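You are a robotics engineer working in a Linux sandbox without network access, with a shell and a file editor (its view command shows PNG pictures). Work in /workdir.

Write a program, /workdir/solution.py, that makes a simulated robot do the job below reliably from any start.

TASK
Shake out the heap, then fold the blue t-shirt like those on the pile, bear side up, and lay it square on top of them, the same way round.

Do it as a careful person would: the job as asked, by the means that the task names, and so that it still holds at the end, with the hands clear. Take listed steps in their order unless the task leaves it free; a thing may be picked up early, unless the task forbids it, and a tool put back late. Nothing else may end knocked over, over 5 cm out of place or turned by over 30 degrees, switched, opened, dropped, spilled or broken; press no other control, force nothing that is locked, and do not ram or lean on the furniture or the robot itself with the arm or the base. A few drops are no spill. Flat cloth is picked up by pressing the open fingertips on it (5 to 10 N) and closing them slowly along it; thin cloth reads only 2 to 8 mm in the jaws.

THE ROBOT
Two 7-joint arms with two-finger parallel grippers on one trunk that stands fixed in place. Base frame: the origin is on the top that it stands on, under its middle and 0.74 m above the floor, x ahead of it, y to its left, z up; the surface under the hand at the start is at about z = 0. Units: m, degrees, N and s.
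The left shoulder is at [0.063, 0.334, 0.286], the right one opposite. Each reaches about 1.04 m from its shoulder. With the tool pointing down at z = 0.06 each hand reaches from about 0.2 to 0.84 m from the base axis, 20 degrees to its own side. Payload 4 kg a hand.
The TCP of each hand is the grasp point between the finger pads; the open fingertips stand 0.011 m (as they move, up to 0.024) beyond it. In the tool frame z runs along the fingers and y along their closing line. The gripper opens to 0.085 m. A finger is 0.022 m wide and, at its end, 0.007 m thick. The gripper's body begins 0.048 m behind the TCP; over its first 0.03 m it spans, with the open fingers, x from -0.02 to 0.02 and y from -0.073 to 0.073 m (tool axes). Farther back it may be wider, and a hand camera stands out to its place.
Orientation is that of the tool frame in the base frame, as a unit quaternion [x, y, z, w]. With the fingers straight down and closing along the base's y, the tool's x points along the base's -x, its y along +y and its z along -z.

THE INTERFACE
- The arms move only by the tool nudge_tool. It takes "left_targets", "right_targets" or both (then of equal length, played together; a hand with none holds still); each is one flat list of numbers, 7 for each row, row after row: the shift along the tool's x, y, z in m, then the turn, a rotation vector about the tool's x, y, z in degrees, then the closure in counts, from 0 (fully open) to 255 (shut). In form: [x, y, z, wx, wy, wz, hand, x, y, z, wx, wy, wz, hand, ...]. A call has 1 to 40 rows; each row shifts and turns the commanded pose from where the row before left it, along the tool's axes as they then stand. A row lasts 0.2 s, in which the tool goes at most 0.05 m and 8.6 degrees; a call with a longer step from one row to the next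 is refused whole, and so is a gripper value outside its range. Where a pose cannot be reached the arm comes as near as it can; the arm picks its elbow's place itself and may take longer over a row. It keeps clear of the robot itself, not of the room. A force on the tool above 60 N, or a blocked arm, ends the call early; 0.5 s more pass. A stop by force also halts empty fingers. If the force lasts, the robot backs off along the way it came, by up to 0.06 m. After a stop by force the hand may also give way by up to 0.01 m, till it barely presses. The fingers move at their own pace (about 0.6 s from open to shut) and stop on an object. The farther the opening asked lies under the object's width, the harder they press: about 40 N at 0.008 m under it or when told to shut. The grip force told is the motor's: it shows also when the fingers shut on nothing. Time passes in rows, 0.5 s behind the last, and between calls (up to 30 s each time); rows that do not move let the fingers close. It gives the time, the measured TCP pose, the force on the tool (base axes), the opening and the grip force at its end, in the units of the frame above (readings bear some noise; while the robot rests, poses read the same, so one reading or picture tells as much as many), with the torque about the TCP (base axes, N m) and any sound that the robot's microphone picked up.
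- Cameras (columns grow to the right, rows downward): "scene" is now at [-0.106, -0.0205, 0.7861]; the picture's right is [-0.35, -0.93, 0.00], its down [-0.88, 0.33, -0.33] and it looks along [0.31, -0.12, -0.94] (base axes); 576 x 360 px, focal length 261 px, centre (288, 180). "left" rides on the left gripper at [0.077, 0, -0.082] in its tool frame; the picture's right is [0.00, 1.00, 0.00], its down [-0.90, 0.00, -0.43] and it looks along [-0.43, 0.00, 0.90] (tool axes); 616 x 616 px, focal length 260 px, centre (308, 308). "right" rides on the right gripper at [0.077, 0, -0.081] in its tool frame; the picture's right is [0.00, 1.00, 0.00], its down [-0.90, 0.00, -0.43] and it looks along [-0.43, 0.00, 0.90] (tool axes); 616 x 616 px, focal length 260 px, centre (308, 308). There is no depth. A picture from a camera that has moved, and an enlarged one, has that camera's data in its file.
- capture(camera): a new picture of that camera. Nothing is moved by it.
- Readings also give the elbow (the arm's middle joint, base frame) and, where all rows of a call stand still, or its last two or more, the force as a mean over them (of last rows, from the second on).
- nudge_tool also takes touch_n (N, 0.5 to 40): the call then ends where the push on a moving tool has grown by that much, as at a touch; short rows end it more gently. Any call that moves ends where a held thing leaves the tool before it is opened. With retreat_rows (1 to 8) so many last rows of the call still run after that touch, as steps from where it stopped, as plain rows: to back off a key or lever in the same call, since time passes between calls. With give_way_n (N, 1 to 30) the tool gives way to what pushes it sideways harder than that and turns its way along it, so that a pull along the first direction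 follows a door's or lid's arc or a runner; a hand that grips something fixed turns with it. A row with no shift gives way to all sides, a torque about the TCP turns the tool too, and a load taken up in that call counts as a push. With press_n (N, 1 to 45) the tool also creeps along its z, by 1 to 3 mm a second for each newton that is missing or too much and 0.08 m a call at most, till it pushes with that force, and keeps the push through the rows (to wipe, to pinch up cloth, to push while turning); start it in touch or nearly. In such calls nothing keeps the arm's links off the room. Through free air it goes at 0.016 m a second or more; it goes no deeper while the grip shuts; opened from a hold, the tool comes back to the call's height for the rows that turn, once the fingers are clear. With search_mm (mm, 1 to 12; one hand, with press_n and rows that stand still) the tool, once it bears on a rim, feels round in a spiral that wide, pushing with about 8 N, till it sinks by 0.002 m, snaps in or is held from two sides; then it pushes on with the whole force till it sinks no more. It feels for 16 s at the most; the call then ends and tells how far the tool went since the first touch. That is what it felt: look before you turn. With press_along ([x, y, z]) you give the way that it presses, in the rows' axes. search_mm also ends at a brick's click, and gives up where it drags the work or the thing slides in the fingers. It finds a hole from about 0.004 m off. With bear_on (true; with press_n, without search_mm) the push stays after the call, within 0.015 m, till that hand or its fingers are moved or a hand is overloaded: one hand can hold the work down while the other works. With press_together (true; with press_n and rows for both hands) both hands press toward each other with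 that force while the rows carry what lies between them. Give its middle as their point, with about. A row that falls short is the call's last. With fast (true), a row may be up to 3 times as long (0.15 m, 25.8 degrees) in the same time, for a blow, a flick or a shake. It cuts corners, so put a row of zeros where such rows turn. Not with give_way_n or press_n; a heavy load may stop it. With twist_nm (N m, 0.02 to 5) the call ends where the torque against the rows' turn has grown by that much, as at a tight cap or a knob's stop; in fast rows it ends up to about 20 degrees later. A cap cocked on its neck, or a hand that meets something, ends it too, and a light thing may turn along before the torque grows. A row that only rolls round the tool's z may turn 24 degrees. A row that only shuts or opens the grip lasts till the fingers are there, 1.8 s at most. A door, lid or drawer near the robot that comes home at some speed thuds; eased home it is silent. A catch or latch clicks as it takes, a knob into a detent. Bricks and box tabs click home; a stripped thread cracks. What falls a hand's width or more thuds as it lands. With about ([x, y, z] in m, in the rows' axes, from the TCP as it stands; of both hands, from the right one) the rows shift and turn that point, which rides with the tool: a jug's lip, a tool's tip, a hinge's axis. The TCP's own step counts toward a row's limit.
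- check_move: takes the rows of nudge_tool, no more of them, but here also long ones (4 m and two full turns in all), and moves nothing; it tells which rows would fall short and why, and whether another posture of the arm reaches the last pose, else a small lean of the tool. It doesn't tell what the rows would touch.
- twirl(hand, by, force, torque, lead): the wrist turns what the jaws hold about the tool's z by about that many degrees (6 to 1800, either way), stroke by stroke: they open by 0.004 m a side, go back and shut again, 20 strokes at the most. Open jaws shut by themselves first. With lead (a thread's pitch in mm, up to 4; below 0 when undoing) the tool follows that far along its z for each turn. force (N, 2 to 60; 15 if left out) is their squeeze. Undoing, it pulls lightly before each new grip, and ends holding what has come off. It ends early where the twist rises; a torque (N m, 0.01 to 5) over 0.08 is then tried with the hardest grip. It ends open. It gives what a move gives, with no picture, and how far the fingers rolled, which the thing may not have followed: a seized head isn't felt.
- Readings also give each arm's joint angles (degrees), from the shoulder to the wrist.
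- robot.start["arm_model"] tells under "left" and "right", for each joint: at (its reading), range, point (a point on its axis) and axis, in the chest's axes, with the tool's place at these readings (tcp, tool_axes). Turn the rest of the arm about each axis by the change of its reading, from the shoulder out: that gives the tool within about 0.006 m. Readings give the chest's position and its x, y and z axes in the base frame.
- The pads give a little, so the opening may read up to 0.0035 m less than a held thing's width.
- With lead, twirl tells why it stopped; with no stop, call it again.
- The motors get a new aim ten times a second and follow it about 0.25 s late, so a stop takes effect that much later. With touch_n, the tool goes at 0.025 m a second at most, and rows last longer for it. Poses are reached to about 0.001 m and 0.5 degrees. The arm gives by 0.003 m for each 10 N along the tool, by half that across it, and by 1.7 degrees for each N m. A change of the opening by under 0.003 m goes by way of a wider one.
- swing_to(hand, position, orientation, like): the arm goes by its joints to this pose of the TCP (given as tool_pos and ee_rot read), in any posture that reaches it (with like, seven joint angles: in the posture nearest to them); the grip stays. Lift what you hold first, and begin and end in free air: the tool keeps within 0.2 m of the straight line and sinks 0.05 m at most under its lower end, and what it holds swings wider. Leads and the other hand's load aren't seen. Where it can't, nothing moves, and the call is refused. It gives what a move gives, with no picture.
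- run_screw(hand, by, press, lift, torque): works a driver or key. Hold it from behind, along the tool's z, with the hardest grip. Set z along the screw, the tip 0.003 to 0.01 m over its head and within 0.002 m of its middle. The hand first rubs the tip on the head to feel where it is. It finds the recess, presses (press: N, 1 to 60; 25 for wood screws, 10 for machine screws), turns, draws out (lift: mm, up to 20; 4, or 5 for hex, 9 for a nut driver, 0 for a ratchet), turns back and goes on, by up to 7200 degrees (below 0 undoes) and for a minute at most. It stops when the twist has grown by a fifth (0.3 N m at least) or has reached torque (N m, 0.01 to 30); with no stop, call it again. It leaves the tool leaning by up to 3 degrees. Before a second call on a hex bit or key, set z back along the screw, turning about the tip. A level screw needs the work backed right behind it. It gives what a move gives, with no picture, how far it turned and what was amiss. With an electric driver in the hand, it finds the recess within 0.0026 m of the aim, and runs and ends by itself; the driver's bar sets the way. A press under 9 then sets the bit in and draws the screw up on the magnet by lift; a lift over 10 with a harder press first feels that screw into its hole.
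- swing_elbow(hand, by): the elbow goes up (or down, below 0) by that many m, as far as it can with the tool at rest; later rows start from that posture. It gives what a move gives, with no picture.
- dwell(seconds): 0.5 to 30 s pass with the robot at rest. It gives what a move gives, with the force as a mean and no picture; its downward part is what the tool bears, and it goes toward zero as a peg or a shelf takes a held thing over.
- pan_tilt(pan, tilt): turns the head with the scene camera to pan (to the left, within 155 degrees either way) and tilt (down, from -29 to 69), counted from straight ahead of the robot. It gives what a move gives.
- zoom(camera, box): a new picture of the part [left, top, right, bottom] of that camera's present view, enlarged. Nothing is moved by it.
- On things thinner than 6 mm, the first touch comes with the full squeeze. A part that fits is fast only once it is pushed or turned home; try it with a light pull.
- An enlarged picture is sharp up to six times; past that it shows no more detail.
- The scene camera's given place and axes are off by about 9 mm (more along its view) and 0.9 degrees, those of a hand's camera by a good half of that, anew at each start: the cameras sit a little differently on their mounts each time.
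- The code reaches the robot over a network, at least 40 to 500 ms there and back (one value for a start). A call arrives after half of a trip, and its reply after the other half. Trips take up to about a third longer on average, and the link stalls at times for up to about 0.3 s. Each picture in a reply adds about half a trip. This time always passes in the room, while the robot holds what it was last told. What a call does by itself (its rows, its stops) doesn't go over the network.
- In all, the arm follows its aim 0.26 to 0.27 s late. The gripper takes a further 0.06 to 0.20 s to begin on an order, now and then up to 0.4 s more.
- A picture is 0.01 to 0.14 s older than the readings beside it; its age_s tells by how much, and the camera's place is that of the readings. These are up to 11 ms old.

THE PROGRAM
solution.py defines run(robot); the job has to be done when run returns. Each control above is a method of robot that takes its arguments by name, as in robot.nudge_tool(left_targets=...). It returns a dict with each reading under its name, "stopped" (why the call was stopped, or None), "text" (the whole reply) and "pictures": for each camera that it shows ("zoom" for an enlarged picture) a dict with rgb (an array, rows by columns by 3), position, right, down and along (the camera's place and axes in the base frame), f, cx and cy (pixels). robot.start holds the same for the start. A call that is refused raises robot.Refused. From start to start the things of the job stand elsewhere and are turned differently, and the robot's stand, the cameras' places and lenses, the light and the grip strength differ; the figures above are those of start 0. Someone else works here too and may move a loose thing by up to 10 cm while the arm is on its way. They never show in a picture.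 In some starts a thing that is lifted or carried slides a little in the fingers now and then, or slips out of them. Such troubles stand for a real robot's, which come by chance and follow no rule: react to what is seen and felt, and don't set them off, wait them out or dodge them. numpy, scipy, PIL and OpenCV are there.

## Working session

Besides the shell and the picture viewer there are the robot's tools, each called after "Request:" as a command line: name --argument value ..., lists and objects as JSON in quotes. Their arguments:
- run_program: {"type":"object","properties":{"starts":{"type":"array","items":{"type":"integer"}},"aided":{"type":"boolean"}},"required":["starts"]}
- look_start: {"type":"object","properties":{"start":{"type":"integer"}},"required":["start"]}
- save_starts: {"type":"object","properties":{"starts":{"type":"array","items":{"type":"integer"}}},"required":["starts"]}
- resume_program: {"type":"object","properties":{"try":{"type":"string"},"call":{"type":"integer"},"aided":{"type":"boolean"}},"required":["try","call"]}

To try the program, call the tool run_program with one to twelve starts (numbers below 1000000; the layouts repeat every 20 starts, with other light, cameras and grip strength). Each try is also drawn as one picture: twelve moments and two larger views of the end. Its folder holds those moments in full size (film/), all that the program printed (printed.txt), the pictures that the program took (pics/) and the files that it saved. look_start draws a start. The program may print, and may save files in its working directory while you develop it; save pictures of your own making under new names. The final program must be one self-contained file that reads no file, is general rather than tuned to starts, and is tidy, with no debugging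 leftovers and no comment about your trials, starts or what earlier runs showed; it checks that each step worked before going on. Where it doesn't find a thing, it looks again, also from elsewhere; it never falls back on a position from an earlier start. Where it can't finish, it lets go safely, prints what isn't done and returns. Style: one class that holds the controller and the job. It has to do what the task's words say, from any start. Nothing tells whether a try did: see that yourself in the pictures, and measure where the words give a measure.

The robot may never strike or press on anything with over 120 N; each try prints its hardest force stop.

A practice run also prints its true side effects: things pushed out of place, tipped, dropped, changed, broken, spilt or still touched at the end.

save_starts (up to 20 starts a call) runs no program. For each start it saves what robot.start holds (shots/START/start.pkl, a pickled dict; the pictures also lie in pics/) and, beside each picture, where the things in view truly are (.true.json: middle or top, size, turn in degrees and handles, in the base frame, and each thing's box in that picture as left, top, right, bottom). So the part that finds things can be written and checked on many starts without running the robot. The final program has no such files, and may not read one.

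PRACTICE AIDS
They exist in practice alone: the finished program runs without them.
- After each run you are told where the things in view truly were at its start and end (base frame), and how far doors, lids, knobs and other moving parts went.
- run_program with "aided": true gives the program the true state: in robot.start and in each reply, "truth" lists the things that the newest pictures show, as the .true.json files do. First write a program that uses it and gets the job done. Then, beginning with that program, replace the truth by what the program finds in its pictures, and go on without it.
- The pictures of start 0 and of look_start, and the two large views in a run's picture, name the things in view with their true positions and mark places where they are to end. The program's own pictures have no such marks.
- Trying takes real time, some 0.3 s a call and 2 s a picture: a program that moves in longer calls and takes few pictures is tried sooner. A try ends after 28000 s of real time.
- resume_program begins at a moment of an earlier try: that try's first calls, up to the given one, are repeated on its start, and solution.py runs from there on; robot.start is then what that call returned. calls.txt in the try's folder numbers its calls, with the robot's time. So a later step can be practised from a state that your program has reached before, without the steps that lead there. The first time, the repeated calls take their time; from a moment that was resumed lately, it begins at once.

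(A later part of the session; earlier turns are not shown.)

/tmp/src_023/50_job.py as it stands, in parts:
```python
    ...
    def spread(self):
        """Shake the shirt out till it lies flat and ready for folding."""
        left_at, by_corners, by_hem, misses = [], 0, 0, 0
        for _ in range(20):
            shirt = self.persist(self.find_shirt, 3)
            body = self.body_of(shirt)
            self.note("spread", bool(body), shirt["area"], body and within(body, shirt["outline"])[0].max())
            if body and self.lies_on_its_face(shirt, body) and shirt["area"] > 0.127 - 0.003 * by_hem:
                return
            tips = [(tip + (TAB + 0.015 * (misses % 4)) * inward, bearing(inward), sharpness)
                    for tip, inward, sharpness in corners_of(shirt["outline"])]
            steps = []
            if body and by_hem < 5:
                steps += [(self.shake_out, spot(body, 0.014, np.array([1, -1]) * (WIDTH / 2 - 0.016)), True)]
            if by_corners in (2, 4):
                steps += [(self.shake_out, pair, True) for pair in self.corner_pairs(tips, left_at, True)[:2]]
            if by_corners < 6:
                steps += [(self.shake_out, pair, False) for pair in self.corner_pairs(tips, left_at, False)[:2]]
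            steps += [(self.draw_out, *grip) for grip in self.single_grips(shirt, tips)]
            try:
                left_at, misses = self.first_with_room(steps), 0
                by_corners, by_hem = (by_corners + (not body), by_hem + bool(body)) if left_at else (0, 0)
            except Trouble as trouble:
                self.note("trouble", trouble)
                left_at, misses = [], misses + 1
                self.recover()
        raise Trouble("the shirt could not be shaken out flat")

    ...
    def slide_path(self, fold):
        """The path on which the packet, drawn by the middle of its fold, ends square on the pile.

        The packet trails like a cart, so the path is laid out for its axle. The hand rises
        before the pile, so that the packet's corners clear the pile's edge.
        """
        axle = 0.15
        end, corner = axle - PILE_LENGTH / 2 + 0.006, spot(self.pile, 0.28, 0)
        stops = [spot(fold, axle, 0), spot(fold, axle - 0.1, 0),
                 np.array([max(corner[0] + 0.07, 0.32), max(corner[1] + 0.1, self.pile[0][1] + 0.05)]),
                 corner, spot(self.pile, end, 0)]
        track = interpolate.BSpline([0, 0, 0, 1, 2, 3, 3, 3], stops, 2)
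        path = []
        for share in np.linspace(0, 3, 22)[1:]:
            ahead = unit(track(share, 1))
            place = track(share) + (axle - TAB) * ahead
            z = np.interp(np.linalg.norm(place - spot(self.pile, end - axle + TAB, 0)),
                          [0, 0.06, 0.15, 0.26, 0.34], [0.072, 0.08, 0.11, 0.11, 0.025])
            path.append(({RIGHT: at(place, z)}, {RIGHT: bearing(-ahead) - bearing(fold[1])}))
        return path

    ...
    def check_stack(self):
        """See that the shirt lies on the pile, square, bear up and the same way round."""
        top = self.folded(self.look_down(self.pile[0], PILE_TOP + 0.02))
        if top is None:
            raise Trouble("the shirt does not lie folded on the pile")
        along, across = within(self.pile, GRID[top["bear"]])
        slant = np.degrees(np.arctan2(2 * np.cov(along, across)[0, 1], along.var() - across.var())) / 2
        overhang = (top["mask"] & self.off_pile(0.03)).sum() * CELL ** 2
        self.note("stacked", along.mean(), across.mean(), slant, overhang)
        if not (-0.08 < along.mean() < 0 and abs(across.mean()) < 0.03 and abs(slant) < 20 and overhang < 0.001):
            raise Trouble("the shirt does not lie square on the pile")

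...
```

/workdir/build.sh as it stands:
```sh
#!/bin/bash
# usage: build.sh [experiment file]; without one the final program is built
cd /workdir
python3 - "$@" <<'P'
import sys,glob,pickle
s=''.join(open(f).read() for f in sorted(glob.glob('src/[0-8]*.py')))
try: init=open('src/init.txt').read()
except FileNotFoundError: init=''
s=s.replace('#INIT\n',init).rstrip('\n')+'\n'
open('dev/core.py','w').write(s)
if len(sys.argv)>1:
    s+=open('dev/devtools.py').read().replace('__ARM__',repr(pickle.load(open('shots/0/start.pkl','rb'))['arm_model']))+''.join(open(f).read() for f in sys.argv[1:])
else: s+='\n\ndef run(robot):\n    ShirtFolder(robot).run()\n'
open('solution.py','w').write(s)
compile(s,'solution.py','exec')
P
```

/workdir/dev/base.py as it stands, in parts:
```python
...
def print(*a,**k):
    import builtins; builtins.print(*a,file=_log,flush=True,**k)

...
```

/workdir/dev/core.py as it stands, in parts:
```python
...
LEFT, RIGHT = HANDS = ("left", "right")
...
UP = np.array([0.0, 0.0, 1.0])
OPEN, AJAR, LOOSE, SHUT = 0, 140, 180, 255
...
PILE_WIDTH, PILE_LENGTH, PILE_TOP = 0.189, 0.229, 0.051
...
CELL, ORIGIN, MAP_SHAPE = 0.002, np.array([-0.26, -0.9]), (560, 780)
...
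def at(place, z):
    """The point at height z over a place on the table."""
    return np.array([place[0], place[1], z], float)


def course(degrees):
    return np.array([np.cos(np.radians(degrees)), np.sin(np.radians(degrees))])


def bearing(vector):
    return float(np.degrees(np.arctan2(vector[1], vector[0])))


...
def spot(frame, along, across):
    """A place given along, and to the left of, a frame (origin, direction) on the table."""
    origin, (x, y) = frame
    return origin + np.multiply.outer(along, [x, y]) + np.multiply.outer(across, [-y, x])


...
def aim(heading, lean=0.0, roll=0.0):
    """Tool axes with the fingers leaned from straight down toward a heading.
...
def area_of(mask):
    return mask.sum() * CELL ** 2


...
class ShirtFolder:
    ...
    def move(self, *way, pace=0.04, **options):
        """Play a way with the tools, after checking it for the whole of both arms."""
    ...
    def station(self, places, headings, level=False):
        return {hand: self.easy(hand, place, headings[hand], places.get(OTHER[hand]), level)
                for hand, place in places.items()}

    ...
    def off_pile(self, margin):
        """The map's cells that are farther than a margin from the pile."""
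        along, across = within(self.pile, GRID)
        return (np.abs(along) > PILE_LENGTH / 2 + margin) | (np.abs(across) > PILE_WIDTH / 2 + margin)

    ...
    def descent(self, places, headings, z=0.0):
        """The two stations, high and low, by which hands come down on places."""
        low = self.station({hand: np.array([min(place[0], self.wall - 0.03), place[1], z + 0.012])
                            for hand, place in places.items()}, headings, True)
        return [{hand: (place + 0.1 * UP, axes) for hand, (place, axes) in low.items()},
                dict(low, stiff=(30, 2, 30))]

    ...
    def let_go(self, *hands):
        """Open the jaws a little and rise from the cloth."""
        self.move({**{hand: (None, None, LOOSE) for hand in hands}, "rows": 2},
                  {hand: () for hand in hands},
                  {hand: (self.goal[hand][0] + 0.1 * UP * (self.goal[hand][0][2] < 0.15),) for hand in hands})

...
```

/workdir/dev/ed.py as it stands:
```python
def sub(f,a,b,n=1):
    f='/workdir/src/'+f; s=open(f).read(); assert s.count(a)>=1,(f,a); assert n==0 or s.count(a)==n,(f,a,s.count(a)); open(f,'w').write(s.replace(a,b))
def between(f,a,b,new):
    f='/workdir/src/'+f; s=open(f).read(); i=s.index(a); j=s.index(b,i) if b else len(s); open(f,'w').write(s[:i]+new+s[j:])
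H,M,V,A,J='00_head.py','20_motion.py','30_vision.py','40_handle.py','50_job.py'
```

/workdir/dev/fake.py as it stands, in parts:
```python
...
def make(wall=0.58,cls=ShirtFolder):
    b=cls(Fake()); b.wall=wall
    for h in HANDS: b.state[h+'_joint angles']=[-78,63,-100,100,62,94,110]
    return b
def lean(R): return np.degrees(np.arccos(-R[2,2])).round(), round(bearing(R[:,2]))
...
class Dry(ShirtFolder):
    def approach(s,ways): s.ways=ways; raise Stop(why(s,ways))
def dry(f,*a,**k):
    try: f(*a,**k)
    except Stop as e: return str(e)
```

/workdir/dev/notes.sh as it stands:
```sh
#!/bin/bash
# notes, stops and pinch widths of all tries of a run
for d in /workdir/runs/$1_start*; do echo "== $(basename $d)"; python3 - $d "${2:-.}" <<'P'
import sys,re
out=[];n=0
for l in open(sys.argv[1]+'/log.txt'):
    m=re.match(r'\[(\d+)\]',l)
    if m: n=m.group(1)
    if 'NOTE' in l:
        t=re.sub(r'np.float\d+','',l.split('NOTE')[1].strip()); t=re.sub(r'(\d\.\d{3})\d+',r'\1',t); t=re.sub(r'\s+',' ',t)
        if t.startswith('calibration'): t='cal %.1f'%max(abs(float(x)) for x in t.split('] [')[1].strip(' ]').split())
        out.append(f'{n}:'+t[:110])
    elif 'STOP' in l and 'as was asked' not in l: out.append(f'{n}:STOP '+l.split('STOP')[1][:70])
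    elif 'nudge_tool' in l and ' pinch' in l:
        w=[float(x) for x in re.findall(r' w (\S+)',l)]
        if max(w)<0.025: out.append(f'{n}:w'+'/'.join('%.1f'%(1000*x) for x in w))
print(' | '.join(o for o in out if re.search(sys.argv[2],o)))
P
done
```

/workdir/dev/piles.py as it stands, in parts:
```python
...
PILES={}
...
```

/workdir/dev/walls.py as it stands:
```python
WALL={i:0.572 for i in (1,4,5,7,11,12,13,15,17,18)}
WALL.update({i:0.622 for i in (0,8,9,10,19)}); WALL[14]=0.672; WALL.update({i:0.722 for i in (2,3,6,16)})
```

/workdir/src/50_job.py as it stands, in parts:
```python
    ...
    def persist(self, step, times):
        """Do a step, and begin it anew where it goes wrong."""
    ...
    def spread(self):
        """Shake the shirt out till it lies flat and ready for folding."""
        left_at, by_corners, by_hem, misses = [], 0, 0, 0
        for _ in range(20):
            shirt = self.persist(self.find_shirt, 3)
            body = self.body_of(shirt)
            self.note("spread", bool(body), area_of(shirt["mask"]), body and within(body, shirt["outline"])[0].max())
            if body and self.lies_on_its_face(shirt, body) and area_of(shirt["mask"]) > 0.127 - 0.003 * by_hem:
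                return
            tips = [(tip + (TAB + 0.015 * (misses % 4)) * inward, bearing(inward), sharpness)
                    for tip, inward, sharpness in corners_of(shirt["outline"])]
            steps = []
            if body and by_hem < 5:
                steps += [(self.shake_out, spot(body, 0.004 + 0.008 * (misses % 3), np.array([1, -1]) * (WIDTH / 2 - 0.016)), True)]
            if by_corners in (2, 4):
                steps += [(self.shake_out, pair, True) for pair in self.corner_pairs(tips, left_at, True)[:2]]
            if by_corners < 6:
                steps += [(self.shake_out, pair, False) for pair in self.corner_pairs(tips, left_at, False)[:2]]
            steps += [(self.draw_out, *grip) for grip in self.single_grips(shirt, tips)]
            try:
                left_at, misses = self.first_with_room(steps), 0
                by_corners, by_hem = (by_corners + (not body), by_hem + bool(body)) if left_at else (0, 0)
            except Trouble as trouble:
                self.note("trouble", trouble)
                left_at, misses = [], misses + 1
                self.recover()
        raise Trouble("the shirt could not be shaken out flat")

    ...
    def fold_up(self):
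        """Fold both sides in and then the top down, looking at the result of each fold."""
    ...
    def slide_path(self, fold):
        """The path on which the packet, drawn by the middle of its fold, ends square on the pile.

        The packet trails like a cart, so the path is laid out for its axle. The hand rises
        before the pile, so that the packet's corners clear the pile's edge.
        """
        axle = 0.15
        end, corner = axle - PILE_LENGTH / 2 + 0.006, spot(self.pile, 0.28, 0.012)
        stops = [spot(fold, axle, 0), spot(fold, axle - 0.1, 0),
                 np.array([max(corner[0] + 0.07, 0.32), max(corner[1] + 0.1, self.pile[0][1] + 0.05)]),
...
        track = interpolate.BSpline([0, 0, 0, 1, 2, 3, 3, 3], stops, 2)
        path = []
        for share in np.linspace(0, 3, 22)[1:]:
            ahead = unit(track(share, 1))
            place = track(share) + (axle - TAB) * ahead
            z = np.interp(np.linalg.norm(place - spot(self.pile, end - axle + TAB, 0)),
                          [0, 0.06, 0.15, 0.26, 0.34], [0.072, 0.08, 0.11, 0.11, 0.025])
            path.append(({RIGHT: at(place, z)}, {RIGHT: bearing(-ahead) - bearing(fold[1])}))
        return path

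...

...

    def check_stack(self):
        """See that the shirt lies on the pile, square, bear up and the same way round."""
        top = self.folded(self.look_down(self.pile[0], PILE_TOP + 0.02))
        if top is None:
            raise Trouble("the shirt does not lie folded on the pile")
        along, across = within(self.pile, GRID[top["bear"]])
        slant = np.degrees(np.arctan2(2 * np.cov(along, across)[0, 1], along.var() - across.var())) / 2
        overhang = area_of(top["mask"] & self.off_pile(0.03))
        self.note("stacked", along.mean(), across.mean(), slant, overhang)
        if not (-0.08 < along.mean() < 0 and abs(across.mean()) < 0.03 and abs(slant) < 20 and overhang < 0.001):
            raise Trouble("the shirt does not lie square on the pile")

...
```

View /workdir/pics/a.png

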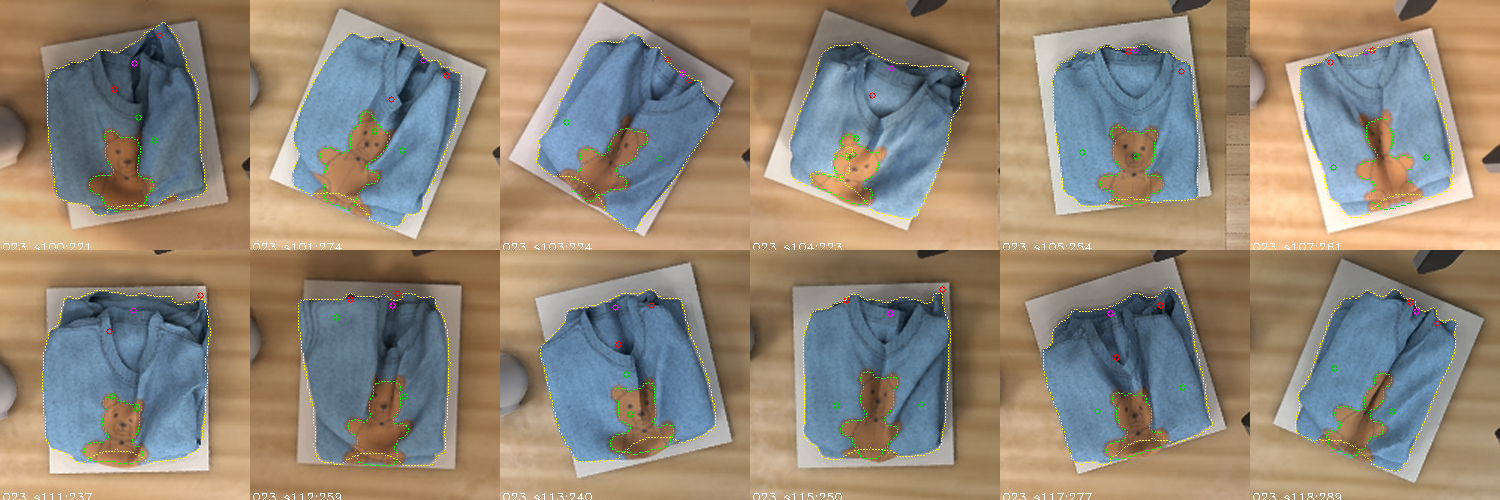

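```bash
cd /workdir; python3 - <<'E'
import sys; sys.path.insert(0,'dev')
from ed import *
s=open('src/50_job.py').read()
if 'def smooth_out' not in s:
    sub(J,'''    def check_stack(self):''','''    def smooth_out(self):
        """Stroke the stacked shirt outward from its middle, where drawing it leaves a trough."""
        high, low = self.approach([
            self.descent({RIGHT: self.pile[0]}, {RIGHT: bearing(self.pile[1]) + turn}, PILE_TOP + 0.025)
            for turn in (180, 0)])[1]
        for along in (-0.02, 0.025, 0.07):
            above, on = (station[RIGHT][0] + at(along * self.pile[1], 0) for station in (high, low))
            self.move({RIGHT: (above - 0.05 * UP, low[RIGHT][1], LOOSE)}, {RIGHT: (on,)})
            self.move({"rows": 8}, {RIGHT: (on - 0.01 * UP, None, OPEN), "rows": 7}, {"rows": 2}, press_n=2.5)
            self.move({RIGHT: (above - 0.05 * UP,)})
        self.move({RIGHT: (above, None, LOOSE)})

    def check_stack(self):''')
    sub(J,'spot(body, 0.014, np','spot(body, 0.004 + 0.008 * (misses % 3), np')
    sub(J,'corner, spot(self.pile, end, 0)]','corner, spot(self.pile, end, 0.005)]')
    sub(J,'spot(self.pile, 0.28, 0)','spot(self.pile, 0.28, 0.012)')
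    sub(J,'(top["mask"] & self.off_pile(0.03)).sum() * CELL ** 2','area_of(top["mask"] & self.off_pile(0.03))')
E
cat > dev/once.py <<'E'
def main(b):
    b.persist(b.get_ready, 3); b.spread(); b.fold_up(); b.persist(b.stack, 2)
    with contextlib.suppress(Trouble): b.check_stack()
    b.smooth_out()
    with contextlib.suppress(Trouble): b.check_stack()
E
./build.sh dev/once.py; cat > /tmp/b7.py <<'E'
import sys; sys.path.insert(0,'/workdir/dev')
from fake import *
from piles import PILES
from walls import WALL
for k in sorted(PILES):
    _,c,n=PILES[k]; b=make(WALL[k],Dry); b.pile=(c,course(n)); print(k,dry(b.smooth_out),[lean(w[1][RIGHT][1]) for w in b.ways])
E
python3 /tmp/b7.py | sed 's/np.float64//g'
```

```text
0 0.023 #0 0.1s r:joint@0/4=0.023 [3,2] [((45.0), -169), ((45.0), -169)]
1 0.018 #0 0.1s r:joint@0/4=0.018 [4,1] [((30.0), 158), ((30.0), 158)]
2 0.051 #1 0.1s r:strain@1/4=0.051 [0,0] [((9.0), -159), ((9.0), -159)]
3 0.024 #0 0.1s r:joint@0/4=0.024 [0,0] [((6.0), 151), ((6.0), 151)]
5 0.032 #1 0.1s r:joint@3/4=0.032 [0,0] [((12.0), -171), ((12.0), -171)]
6 0.045 #1 0.1s r:joint@3/4=0.045 [0,0] [((12.0), -153), ((12.0), -153)]
7 0.032 #1 0.1s r:joint@3/4=0.032 [0,0] [((9.0), 15), ((9.0), 15)]
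8 0.020 #0 0.1s r:joint@0/4=0.020 [0,0] [((24.0), 171), ((24.0), 171)]
9 0.032 #1 0.1s r:joint@3/4=0.032 [0,0] [((27.0), 17), ((27.0), 17)]
10 0.023 #0 0.1s r:joint@0/4=0.023 [0,0] [((39.0), 180), ((39.0), 180)]
11 0.019 #0 0.1s r:joint@0/4=0.019 [0,0] [((39.0), -179), ((39.0), -179)]
13 0.028 #0 0.1s r:joint@3/4=0.028 [0,0] [((33.0), 14), ((33.0), 14)]
14 0.018 #0 0.1s r:joint@0/4=0.018 [0,0] [((15.0), 179), ((15.0), 179)]
15 0.030 #1 0.1s r:joint@3/4=0.030 [0,0] [((15.0), 3), ((15.0), 3)]
16 0.030 #1 0.1s r:joint@3/4=0.030 [0,0] [((21.0), -155), ((21.0), -155)]
17 0.019 #0 0.1s r:joint@0/4=0.019 [8,2] [((45.0), -162), ((45.0), -162)]
18 0.019 #0 0.1s r:joint@0/4=0.019 [9,1] [((21.0), 159), ((21.0), 159)]
```

```bash
cd /workdir; python3 - <<'E'
import sys; sys.path.insert(0,'dev')
from ed import *
between(J,'    def smooth_out','    def check_stack','''    def smooth_out(self):
        """Stroke the stacked shirt outward from its middle, where drawing it leaves a trough."""
        way = self.approach([
            [{RIGHT: (at(spot(self.pile, along, 0), PILE_TOP + z), aim(bearing(self.pile[1]) + turn, 20)),
              "stiff": (10, 1, 10)} for along in (-0.025, 0.02, 0.065) for z in (0.07, 0.028)]
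            for turn in (180, 0)])[1]
        for high, low in zip(way[::2], way[1::2]):
            self.move(dict(high, **{RIGHT: (*high[RIGHT], LOOSE)}), low)
            self.move({"rows": 8}, {RIGHT: (low[RIGHT][0] - 0.01 * UP, None, OPEN), "rows": 7}, {"rows": 2},
                      press_n=2.5, press_along=(-UP @ self.goal[RIGHT][1]).tolist())
            self.move(high)
        self.let_go(RIGHT)

''')
E
./build.sh dev/once.py; python3 /tmp/b7.py | sed 's/np.float64//g' | cut -c1-70
```

```text
0 0.023 #0 0.1s r:joint@0/8=0.023 [23,29,19,19,9,9] [((20.0), -169), (
1 0.020 #0 0.1s r:joint@1/8=0.020 [0,0,0,0,0,0] [((20.0), 158), ((20.0
2 0.041 #1 0.1s r:joint@4/8=0.041 [0,0,0,0,0,0] [((20.0), -159), ((20.
3 0.018 #0 0.1s r:joint@6/8=0.018 [0,0,0,0,0,0] [((20.0), 151), ((20.0
5 0.045 #1 0.1s r:joint@7/8=0.045 [0,0,0,0,0,0] [((20.0), -171), ((20.
6 0.042 #1 0.1s r:joint@7/8=0.042 [0,0,0,0,0,0] [((20.0), -153), ((20.
7 0.026 #1 0.1s r:joint@7/8=0.026 [0,0,0,0,0,0] [((20.0), -165), ((20.
8 0.021 #0 0.1s r:joint@1/8=0.021 [2,2,1,0,0,0] [((20.0), 171), ((20.0
9 0.027 #1 0.1s r:joint@4/8=0.027 [0,1,4,8,14,19] [((20.0), -163), ((2
10 0.024 #0 0.1s r:joint@1/8=0.024 [15,19,7,9,1,2] [((20.0), 180), ((2
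11 0.020 #0 0.1s r:joint@0/9=0.020 [6,16,6,7,2,1] [((20.0), -179), ((2
13 0.026 #1 0.1s r:joint@7/8=0.026 [2,5,8,13,18,21] [((20.0), -166), (
14 0.019 #0 0.1s r:joint@6/8=0.019 [0,0,0,0,0,0] [((20.0), 179), ((20.
15 0.018 #1 0.1s r:joint@7/8=0.018 [0,0,0,0,0,0] [((20.0), -177), ((20
16 0.034 #1 0.1s r:joint@7/8=0.034 [0,0,0,0,0,0] [((20.0), -155), ((20
17 0.020 #1 0.1s r:joint@7/8=0.020 [0,0,0,0,0,0] [((20.0), -162), ((20
18 0.018 #0 0.1s r:joint@0/8=0.018 [3,3,4,4,4,4] [((20.0), 159), ((20.
```

Request:
run_program --starts '[120,122,126,128,129,130,134,139,127,133,137,138]' --aided true

```text
start 120: the program ran to its end; ended at 522 s after 243 calls; force stops 0; side effects: none; picture: runs/024_start120/film.png
truly, at the start (base frame, m): blue t-shirt middle [0.109, -0.093, 0.032], its own corners (two of the hem, then the upper outer ends) [[0.105, -0.014, 0.001], [0.114, -0.086, 0.001], [0.011, -0.142, 0.001], [0.186, -0.038, 0.001]], the middle of its top edge [0.087, -0.177, 0.005], 20% lying open; folded blue t-shirt middle [0.07, -0.556, 0.04], turned -79.0 degrees; folded blue t-shirt middle [0.081, -0.544, 0.019], turned -82.0 degrees
truly, at the end (base frame, m): blue t-shirt middle [0.065, -0.548, 0.064], its own corners (two of the hem, then the upper outer ends) [[0.142, -0.516, 0.057], [0.175, -0.569, 0.066], [0.071, -0.545, 0.056], [0.093, -0.551, 0.057]], the middle of its top edge [0.177, -0.529, 0.059], 29% lying open; guest towel middle [0.347, 0.449, 0.023], its own corners [[0.472, 0.478, 0.001], [0.359, 0.49, 0.004], [0.201, 0.506, 0.003], [0.334, 0.406, 0.017]], 18% lying open; folded blue t-shirt middle [0.069, -0.556, 0.04], turned -79.0 degrees; folded blue t-shirt middle [0.081, -0.544, 0.019], turned -82.0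 degrees; stacking board middle [0.074, -0.55, 0.005], turned -81.0 degrees

start 122: the program ran to its end; ended at 574 s after 246 calls; force stops 0; side effects: none; picture: runs/024_start122/film.png
truly, at the start (base frame, m): blue t-shirt middle [0.191, -0.187, 0.032], its own corners (two of the hem, then the upper outer ends) [[0.195, -0.266, 0.001], [0.186, -0.194, 0.001], [0.289, -0.138, 0.001], [0.114, -0.242, 0.001]], the middle of its top edge [0.213, -0.103, 0.005], 21% lying open; folded blue t-shirt middle [0.253, -0.599, 0.04], turned -69.0 degrees; folded blue t-shirt middle [0.261, -0.591, 0.019], turned -72.0 degrees; stacking board middle [0.256, -0.593, 0.005], turned -71.0 degrees
truly, at the end (base frame, m): blue t-shirt middle [0.256, -0.596, 0.064], its own corners (two of the hem, then the upper outer ends) [[0.344, -0.534, 0.047], [0.372, -0.619, 0.052], [0.248, -0.64, 0.061], [0.214, -0.54, 0.065]], the middle of its top edge [0.355, -0.562, 0.051], 28% lying open; folded blue t-shirt middle [0.234, -0.606, 0.04], turned -70.0 degrees; folded blue t-shirt middle [0.26, -0.591, 0.019], turned -72.0 degrees; guest towel middle [0.447, 0.349, 0.023], its own corners [[0.572, 0.378, 0.001], [0.459, 0.39, 0.004], [0.301, 0.406, 0.003], [0.434, 0.306, 0.017]], 18% lying open; stacking board middle [0.256, -0.593, 0.005], turned -71.0 degrees

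start 126: the program ran to its end; ended at 580 s after 246 calls; force stops 0; side effects: none; picture: runs/024_start126/film.png
truly, at the start (base frame, m): blue t-shirt middle [0.191, -0.187, 0.032], its own corners (two of the hem, then the upper outer ends) [[0.195, -0.266, 0.001], [0.186, -0.194, 0.001], [0.289, -0.138, 0.001], [0.114, -0.242, 0.001]], the middle of its top edge [0.213, -0.103, 0.005], 21% lying open; folded blue t-shirt middle [0.194, -0.617, 0.04], turned -63.0 degrees; folded blue t-shirt middle [0.201, -0.613, 0.019], turned -66.0 degrees; stacking board middle [0.196, -0.611, 0.005], turned -64.0 degrees
truly, at the end (base frame, m): blue t-shirt middle [0.186, -0.626, 0.064], its own corners (two of the hem, then the upper outer ends) [[0.271, -0.571, 0.064], [0.274, -0.64, 0.06], [0.165, -0.665, 0.06], [0.122, -0.587, 0.059]], the middle of its top edge [0.287, -0.578, 0.058], 27% lying open; folded blue t-shirt middle [0.189, -0.619, 0.04], turned -64.0 degrees; guest towel middle [0.447, 0.349, 0.023], its own corners [[0.572, 0.378, 0.001], [0.459, 0.39, 0.004], [0.301, 0.406, 0.003], [0.434, 0.306, 0.017]], 18% lying open; folded blue t-shirt middle [0.2, -0.613, 0.019], turned -66.0 degrees; stacking board middle [0.196, -0.611, 0.005], turned -64.0 degrees

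start 128: the program ran to its end; ended at 834 s after 349 calls; force stops 0; side effects: none; picture: runs/024_start128/film.png
truly, at the start (base frame, m): blue t-shirt middle [0.109, -0.093, 0.032], its own corners (two of the hem, then the upper outer ends) [[0.105, -0.014, 0.001], [0.114, -0.086, 0.001], [0.011, -0.142, 0.001], [0.186, -0.038, 0.001]], the middle of its top edge [0.087, -0.177, 0.005], 20% lying open; folded blue t-shirt middle [0.077, -0.575, 0.04], turned -99.0 degrees; folded blue t-shirt middle [0.087, -0.578, 0.019], turned -101.0 degrees; stacking board middle [0.083, -0.571, 0.005], turned -100.0 degrees
truly, at the end (base frame, m): blue t-shirt middle [0.084, -0.571, 0.066], its own corners (two of the hem, then the upper outer ends) [[0.191, -0.556, 0.061], [0.156, -0.637, 0.058], [0.075, -0.564, 0.071], [0.064, -0.511, 0.058]], the middle of its top edge [0.15, -0.568, 0.081], 26% lying open; guest towel middle [0.347, 0.449, 0.023], its own corners [[0.472, 0.478, 0.001], [0.359, 0.491, 0.004], [0.201, 0.506, 0.003], [0.334, 0.407, 0.017]], 18% lying open; folded blue t-shirt middle [0.064, -0.572, 0.04], turned -99.0 degrees; folded blue t-shirt middle [0.084, -0.577, 0.019], turned -102.0 degrees; stacking board middle [0.083, -0.571, 0.005], turned -100.0 degrees

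start 129: the program ran to its end; ended at 729 s after 309 calls; force stops 0; side effects: none; picture: runs/024_start129/film.png
truly, at the start (base frame, m): blue t-shirt middle [0.109, -0.093, 0.032], its own corners (two of the hem, then the upper outer ends) [[0.105, -0.014, 0.001], [0.114, -0.086, 0.001], [0.011, -0.142, 0.001], [0.186, -0.038, 0.001]], the middle of its top edge [0.087, -0.177, 0.005], 20% lying open; folded blue t-shirt middle [0.072, -0.561, 0.04], turned -73.0 degrees
truly, at the end (base frame, m): blue t-shirt middle [0.068, -0.559, 0.063], its own corners (two of the hem, then the upper outer ends) [[0.159, -0.497, 0.063], [0.191, -0.587, 0.063], [0.061, -0.561, 0.056], [0.035, -0.489, 0.067]], the middle of its top edge [0.165, -0.526, 0.058], 28% lying open; guest towel middle [0.347, 0.449, 0.023], its own corners [[0.472, 0.478, 0.001], [0.359, 0.491, 0.004], [0.201, 0.506, 0.003], [0.334, 0.407, 0.017]], 18% lying open; folded blue t-shirt middle [0.072, -0.561, 0.04], turned -73.0 degrees; folded blue t-shirt middle [0.082, -0.55, 0.019], turned -75.0 degrees; stacking board middle [0.076, -0.555, 0.005], turned -74.0 degrees

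start 130: the program ran to its end; ended at 502 s after 235 calls; force stops 0; side effects: none; picture: runs/024_start130/film.png
truly, at the start (base frame, m): blue t-shirt middle [0.109, -0.093, 0.032], its own corners (two of the hem, then the upper outer ends) [[0.105, -0.014, 0.001], [0.114, -0.086, 0.001], [0.011, -0.142, 0.001], [0.186, -0.038, 0.001]], the middle of its top edge [0.087, -0.177, 0.005], 20% lying open; folded blue t-shirt middle [0.082, -0.535, 0.04], turned -90.0 degrees; folded blue t-shirt middle [0.092, -0.532, 0.019], turned -93.0 degrees; stacking board middle [0.087, -0.53, 0.005], turned -91.0 degrees
truly, at the end (base frame, m): blue t-shirt middle [0.08, -0.523, 0.065], its own corners (two of the hem, then the upper outer ends) [[0.147, -0.486, 0.062], [0.159, -0.514, 0.062], [0.119, -0.557, 0.07], [0.088, -0.501, 0.062]], the middle of its top edge [0.199, -0.529, 0.044], 30% lying open; guest towel middle [0.347, 0.449, 0.023], its own corners [[0.472, 0.478, 0.001], [0.359, 0.49, 0.004], [0.201, 0.506, 0.003], [0.334, 0.406, 0.017]], 18% lying open; folded blue t-shirt middle [0.066, -0.535, 0.04], turned -89.0 degrees; folded blue t-shirt middle [0.088, -0.532, 0.019], turned -92.0 degrees; stacking board middle [0.087, -0.53, 0.005], turned -91.0 degrees

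start 134: the program ran to its end; ended at 524 s after 239 calls; force stops 0; side effects: none; picture: runs/024_start134/film.png
truly, at the start (base frame, m): blue t-shirt middle [0.159, -0.043, 0.032], its own corners (two of the hem, then the upper outer ends) [[0.155, 0.036, 0.001], [0.164, -0.036, 0.001], [0.061, -0.092, 0.001], [0.236, 0.012, 0.001]], the middle of its top edge [0.137, -0.127, 0.005], 20% lying open
truly, at the end (base frame, m): blue t-shirt middle [0.199, -0.516, 0.064], its own corners (two of the hem, then the upper outer ends) [[0.295, -0.489, 0.054], [0.292, -0.555, 0.059], [0.203, -0.53, 0.064], [0.175, -0.478, 0.062]], the middle of its top edge [0.314, -0.515, 0.054], 28% lying open; guest towel middle [0.397, 0.499, 0.023], its own corners [[0.522, 0.528, 0.001], [0.409, 0.54, 0.004], [0.251, 0.556, 0.003], [0.384, 0.456, 0.017]], 18% lying open; folded blue t-shirt middle [0.184, -0.525, 0.04], turned -92.0 degrees; folded blue t-shirt middle [0.201, -0.523, 0.019], turned -94.0 degrees; stacking board middle [0.199, -0.52, 0.005], turned -93.0 degrees

start 139: the program ran to its end; ended at 539 s after 235 calls; force stops 0; side effects: none; picture: runs/024_start139/film.png
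truly, at the start (base frame, m): blue t-shirt middle [0.109, -0.093, 0.032], its own corners (two of the hem, then the upper outer ends) [[0.105, -0.014, 0.001], [0.114, -0.086, 0.001], [0.011, -0.142, 0.001], [0.186, -0.038, 0.001]], the middle of its top edge [0.087, -0.177, 0.005], 20% lying open
truly, at the end (base frame, m): blue t-shirt middle [0.031, -0.55, 0.065], its own corners (two of the hem, then the upper outer ends) [[0.125, -0.517, 0.065], [0.114, -0.547, 0.064], [0.073, -0.585, 0.071], [-0.003, -0.535, 0.056]], the middle of its top edge [0.134, -0.523, 0.074], 27% lying open; guest towel middle [0.347, 0.449, 0.023], its own corners [[0.472, 0.478, 0.001], [0.359, 0.49, 0.004], [0.201, 0.506, 0.003], [0.334, 0.406, 0.017]], 18% lying open; folded blue t-shirt middle [0.037, -0.554, 0.04], turned -77.0 degrees; folded blue t-shirt middle [0.051, -0.542, 0.019], turned -80.0 degrees; stacking board middle [0.045, -0.548, 0.005], turned -78.0 degrees

start 127: the program ran to its end; ended at 536 s after 246 calls; force stops 0; side effects: none; picture: runs/024_start127/film.png
truly, at the start (base frame, m): blue t-shirt middle [0.041, -0.137, 0.032], its own corners (two of the hem, then the upper outer ends) [[0.046, -0.216, 0.001], [0.036, -0.144, 0.001], [0.139, -0.088, 0.001], [-0.036, -0.192, 0.001]], the middle of its top edge [0.063, -0.053, 0.005], 21% lying open; folded blue t-shirt middle [-0.027, -0.576, 0.04], turned -75.0 degrees; folded blue t-shirt middle [-0.017, -0.563, 0.019], turned -78.0 degrees
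truly, at the end (base frame, m): blue t-shirt middle [-0.031, -0.579, 0.065], its own corners (two of the hem, then the upper outer ends) [[0.006, -0.49, 0.06], [0.111, -0.613, 0.029], [-0.043, -0.582, 0.065], [-0.023, -0.575, 0.065]], the middle of its top edge [0.044, -0.531, 0.082], 27% lying open; guest towel middle [0.297, 0.399, 0.023], its own corners [[0.422, 0.428, 0.001], [0.309, 0.441, 0.004], [0.151, 0.456, 0.003], [0.284, 0.357, 0.017]], 18% lying open; folded blue t-shirt middle [-0.042, -0.58, 0.04], turned -76.0 degrees; folded blue t-shirt middle [-0.021, -0.564, 0.019], turned -78.0 degrees; stacking board middle [-0.023, -0.57, 0.005], turned -76.0 degrees

start 133: the program ran to its end; ended at 629 s after 283 calls; force stops 0; side effects: none; picture: runs/024_start133/film.png
truly, at the start (base frame, m): blue t-shirt middle [0.041, -0.137, 0.032], its own corners (two of the hem, then the upper outer ends) [[0.045, -0.216, 0.001], [0.036, -0.144, 0.001], [0.139, -0.088, 0.001], [-0.036, -0.192, 0.001]], the middle of its top edge [0.063, -0.053, 0.005], 21% lying open; folded blue t-shirt middle [0.074, -0.551, 0.04], turned -76.0 degrees; folded blue t-shirt middle [0.084, -0.539, 0.019], turned -78.0 degrees
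truly, at the end (base frame, m): blue t-shirt middle [0.053, -0.545, 0.065], its own corners (two of the hem, then the upper outer ends) [[0.132, -0.482, 0.063], [0.159, -0.544, 0.061], [0.039, -0.564, 0.056], [0.004, -0.492, 0.06]], the middle of its top edge [0.152, -0.514, 0.069], 25% lying open; guest towel middle [0.297, 0.399, 0.023], its own corners [[0.422, 0.428, 0.001], [0.309, 0.44, 0.004], [0.151, 0.456, 0.003], [0.284, 0.356, 0.017]], 18% lying open; folded blue t-shirt middle [0.069, -0.553, 0.04], turned -75.0 degrees; folded blue t-shirt middle [0.083, -0.539, 0.019], turned -78.0 degrees; stacking board middle [0.078, -0.546, 0.005], turned -77.0 degrees

start 137: the program ran to its end; ended at 650 s after 279 calls; force stops 0; side effects: none; picture: runs/024_start137/film.png
truly, at the start (base frame, m): blue t-shirt middle [0.041, -0.137, 0.032], its own corners (two of the hem, then the upper outer ends) [[0.045, -0.216, 0.001], [0.036, -0.144, 0.001], [0.139, -0.088, 0.001], [-0.036, -0.192, 0.001]], the middle of its top edge [0.063, -0.053, 0.005], 21% lying open; folded blue t-shirt middle [0.091, -0.591, 0.04], turned -72.0 degrees
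truly, at the end (base frame, m): blue t-shirt middle [0.09, -0.588, 0.064], its own corners (two of the hem, then the upper outer ends) [[0.177, -0.52, 0.063], [0.194, -0.6, 0.066], [0.081, -0.617, 0.066], [0.026, -0.539, 0.063]], the middle of its top edge [0.193, -0.576, 0.058], 26% lying open; guest towel middle [0.297, 0.399, 0.023], its own corners [[0.422, 0.428, 0.001], [0.309, 0.44, 0.004], [0.151, 0.456, 0.003], [0.284, 0.356, 0.017]], 18% lying open; folded blue t-shirt middle [0.085, -0.593, 0.04], turned -72.0 degrees; folded blue t-shirt middle [0.099, -0.581, 0.019], turned -75.0 degrees; stacking board middle [0.094, -0.585, 0.005], turned -73.0 degrees

start 138: the program ran to its end; ended at 707 s after 311 calls; force stops 0; side effects: none; picture: runs/024_start138/film.png
truly, at the start (base frame, m): blue t-shirt middle [0.041, -0.137, 0.032], its own corners (two of the hem, then the upper outer ends) [[0.046, -0.216, 0.001], [0.036, -0.144, 0.001], [0.139, -0.088, 0.001], [-0.036, -0.192, 0.001]], the middle of its top edge [0.063, -0.053, 0.005], 21% lying open
truly, at the end (base frame, m): blue t-shirt middle [0.005, -0.604, 0.065], its own corners (two of the hem, then the upper outer ends) [[0.102, -0.629, 0.07], [0.066, -0.708, 0.041], [-0.068, -0.629, 0.062], [0.0, -0.538, 0.068]], the middle of its top edge [0.101, -0.65, 0.064], 27% lying open; guest towel middle [0.297, 0.399, 0.023], its own corners [[0.422, 0.428, 0.001], [0.309, 0.441, 0.004], [0.151, 0.456, 0.003], [0.284, 0.357, 0.017]], 18% lying open; folded blue t-shirt middle [-0.012, -0.594, 0.04], turned -111.0 degrees; folded blue t-shirt middle [-0.003, -0.59, 0.019], turned -114.0 degrees; stacking board middle [-0.005, -0.592, 0.005], turned -113.0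 degrees
```

```bash
cd /workdir && dev/notes.sh 024 'spread|trouble|again|STOP|stacked|packet' | cut -c1-220 | head -120
```

```text
== 024_start120
69:spread False 0.029 None | 81:spread False 0.054 None | 100:spread False 0.090 None | 121:spread True 0.098 0.308 | 141:spread True 0.132 0.435 | 142:packet [0.367 0.437] 91.436 0.001 | 162:packet [0.282 0.436] 90.0 0.
== 024_start122
52:spread False 0.029 None | 63:spread False 0.053 None | 80:spread False 0.106 None | 97:spread True 0.105 0.317 | 123:spread True 0.104 0.372 | 151:spread True 0.133 0.427 | 152:packet [0.378 0.435] 89.130 0.003 | 170:
== 024_start126
54:spread False 0.029 None | 65:spread False 0.072 None | 81:spread False 0.109 None | 98:spread True 0.111 0.326 | 119:spread True 0.111 0.411 | 143:spread True 0.136 0.434 | 144:packet [0.39 0.438] -90.0 0.003 | 164:pa
== 024_start127
59:spread False 0.028 None | 73:spread False 0.058 None | 93:spread False 0.106 None | 114:spread True 0.105 0.316 | 132:spread True 0.132 0.407 | 133:packet [0.433 0.407] 90.982 0.006 | 155:packet [0.328 0.411] 86.401 0
== 024_start128
58:spread False 0.029 None | 71:spread False 0.053 None | 90:spread False 0.094 None | 108:spread False 0.062 None | 136:spread False 0.101 None | 155:spread False 0.095 None | 177:spread False 0.108 None | 200:spread Tr
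== 024_start129
58:spread False 0.029 None | 71:spread False 0.049 None | 90:spread False 0.084 None | 109:spread False 0.079 None | 133:spread True 0.108 0.409 | 158:spread True 0.117 0.376 | 169:STOP  stopped in row 9 (right hand): th
== 024_start130
56:spread False 0.029 None | 68:spread False 0.057 None | 87:spread False 0.093 None | 108:spread True 0.104 0.337 | 128:spread True 0.126 0.438 | 129:packet [0.342 0.441] 88.982 0.002 | 150:packet [0.274 0.442] 91.685 0
== 024_start133
65:spread False 0.028 None | 79:spread False 0.062 None | 99:spread False 0.098 None | 120:spread True 0.106 0.313 | 147:spread True 0.104 0.372 | 173:spread True 0.136 0.432 | 194:packet [0.276 0.442] 90.0 0.001 | 240:p
== 024_start134
59:spread False 0.029 None | 70:spread False 0.050 None | 88:spread False 0.080 None | 107:spread True 0.094 0.293 | 127:spread True 0.134 0.436 | 128:packet [0.391 0.436] -86.455 0.004 | 197:packet [0.218 0.204] 2.582 0
== 024_start137
59:spread False 0.028 None | 74:spread False 0.053 None | 95:spread False 0.103 None | 116:spread True 0.107 0.320 | 143:spread True 0.103 0.374 | 168:spread True 0.135 0.430 | 169:packet [0.386 0.437] 88.723 0.003 | 192
== 024_start138
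65:spread False 0.028 None | 79:spread False 0.062 None | 98:spread False 0.095 None | 120:spread True 0.104 0.309 | 148:spread True 0.115 0.417 | 178:spread True 0.098 0.361 | 201:spread True 0.134 0.431 | 269:packet [0
== 024_start139
57:spread False 0.029 None | 69:spread False 0.056 None | 88:spread False 0.091 None | 110:spread True 0.100 0.312 | 129:spread True 0.137 0.438 | 130:packet [0.405 0.441] -88.253 0.006 | 194:packet [0.218 0.217] 2.009 0
```

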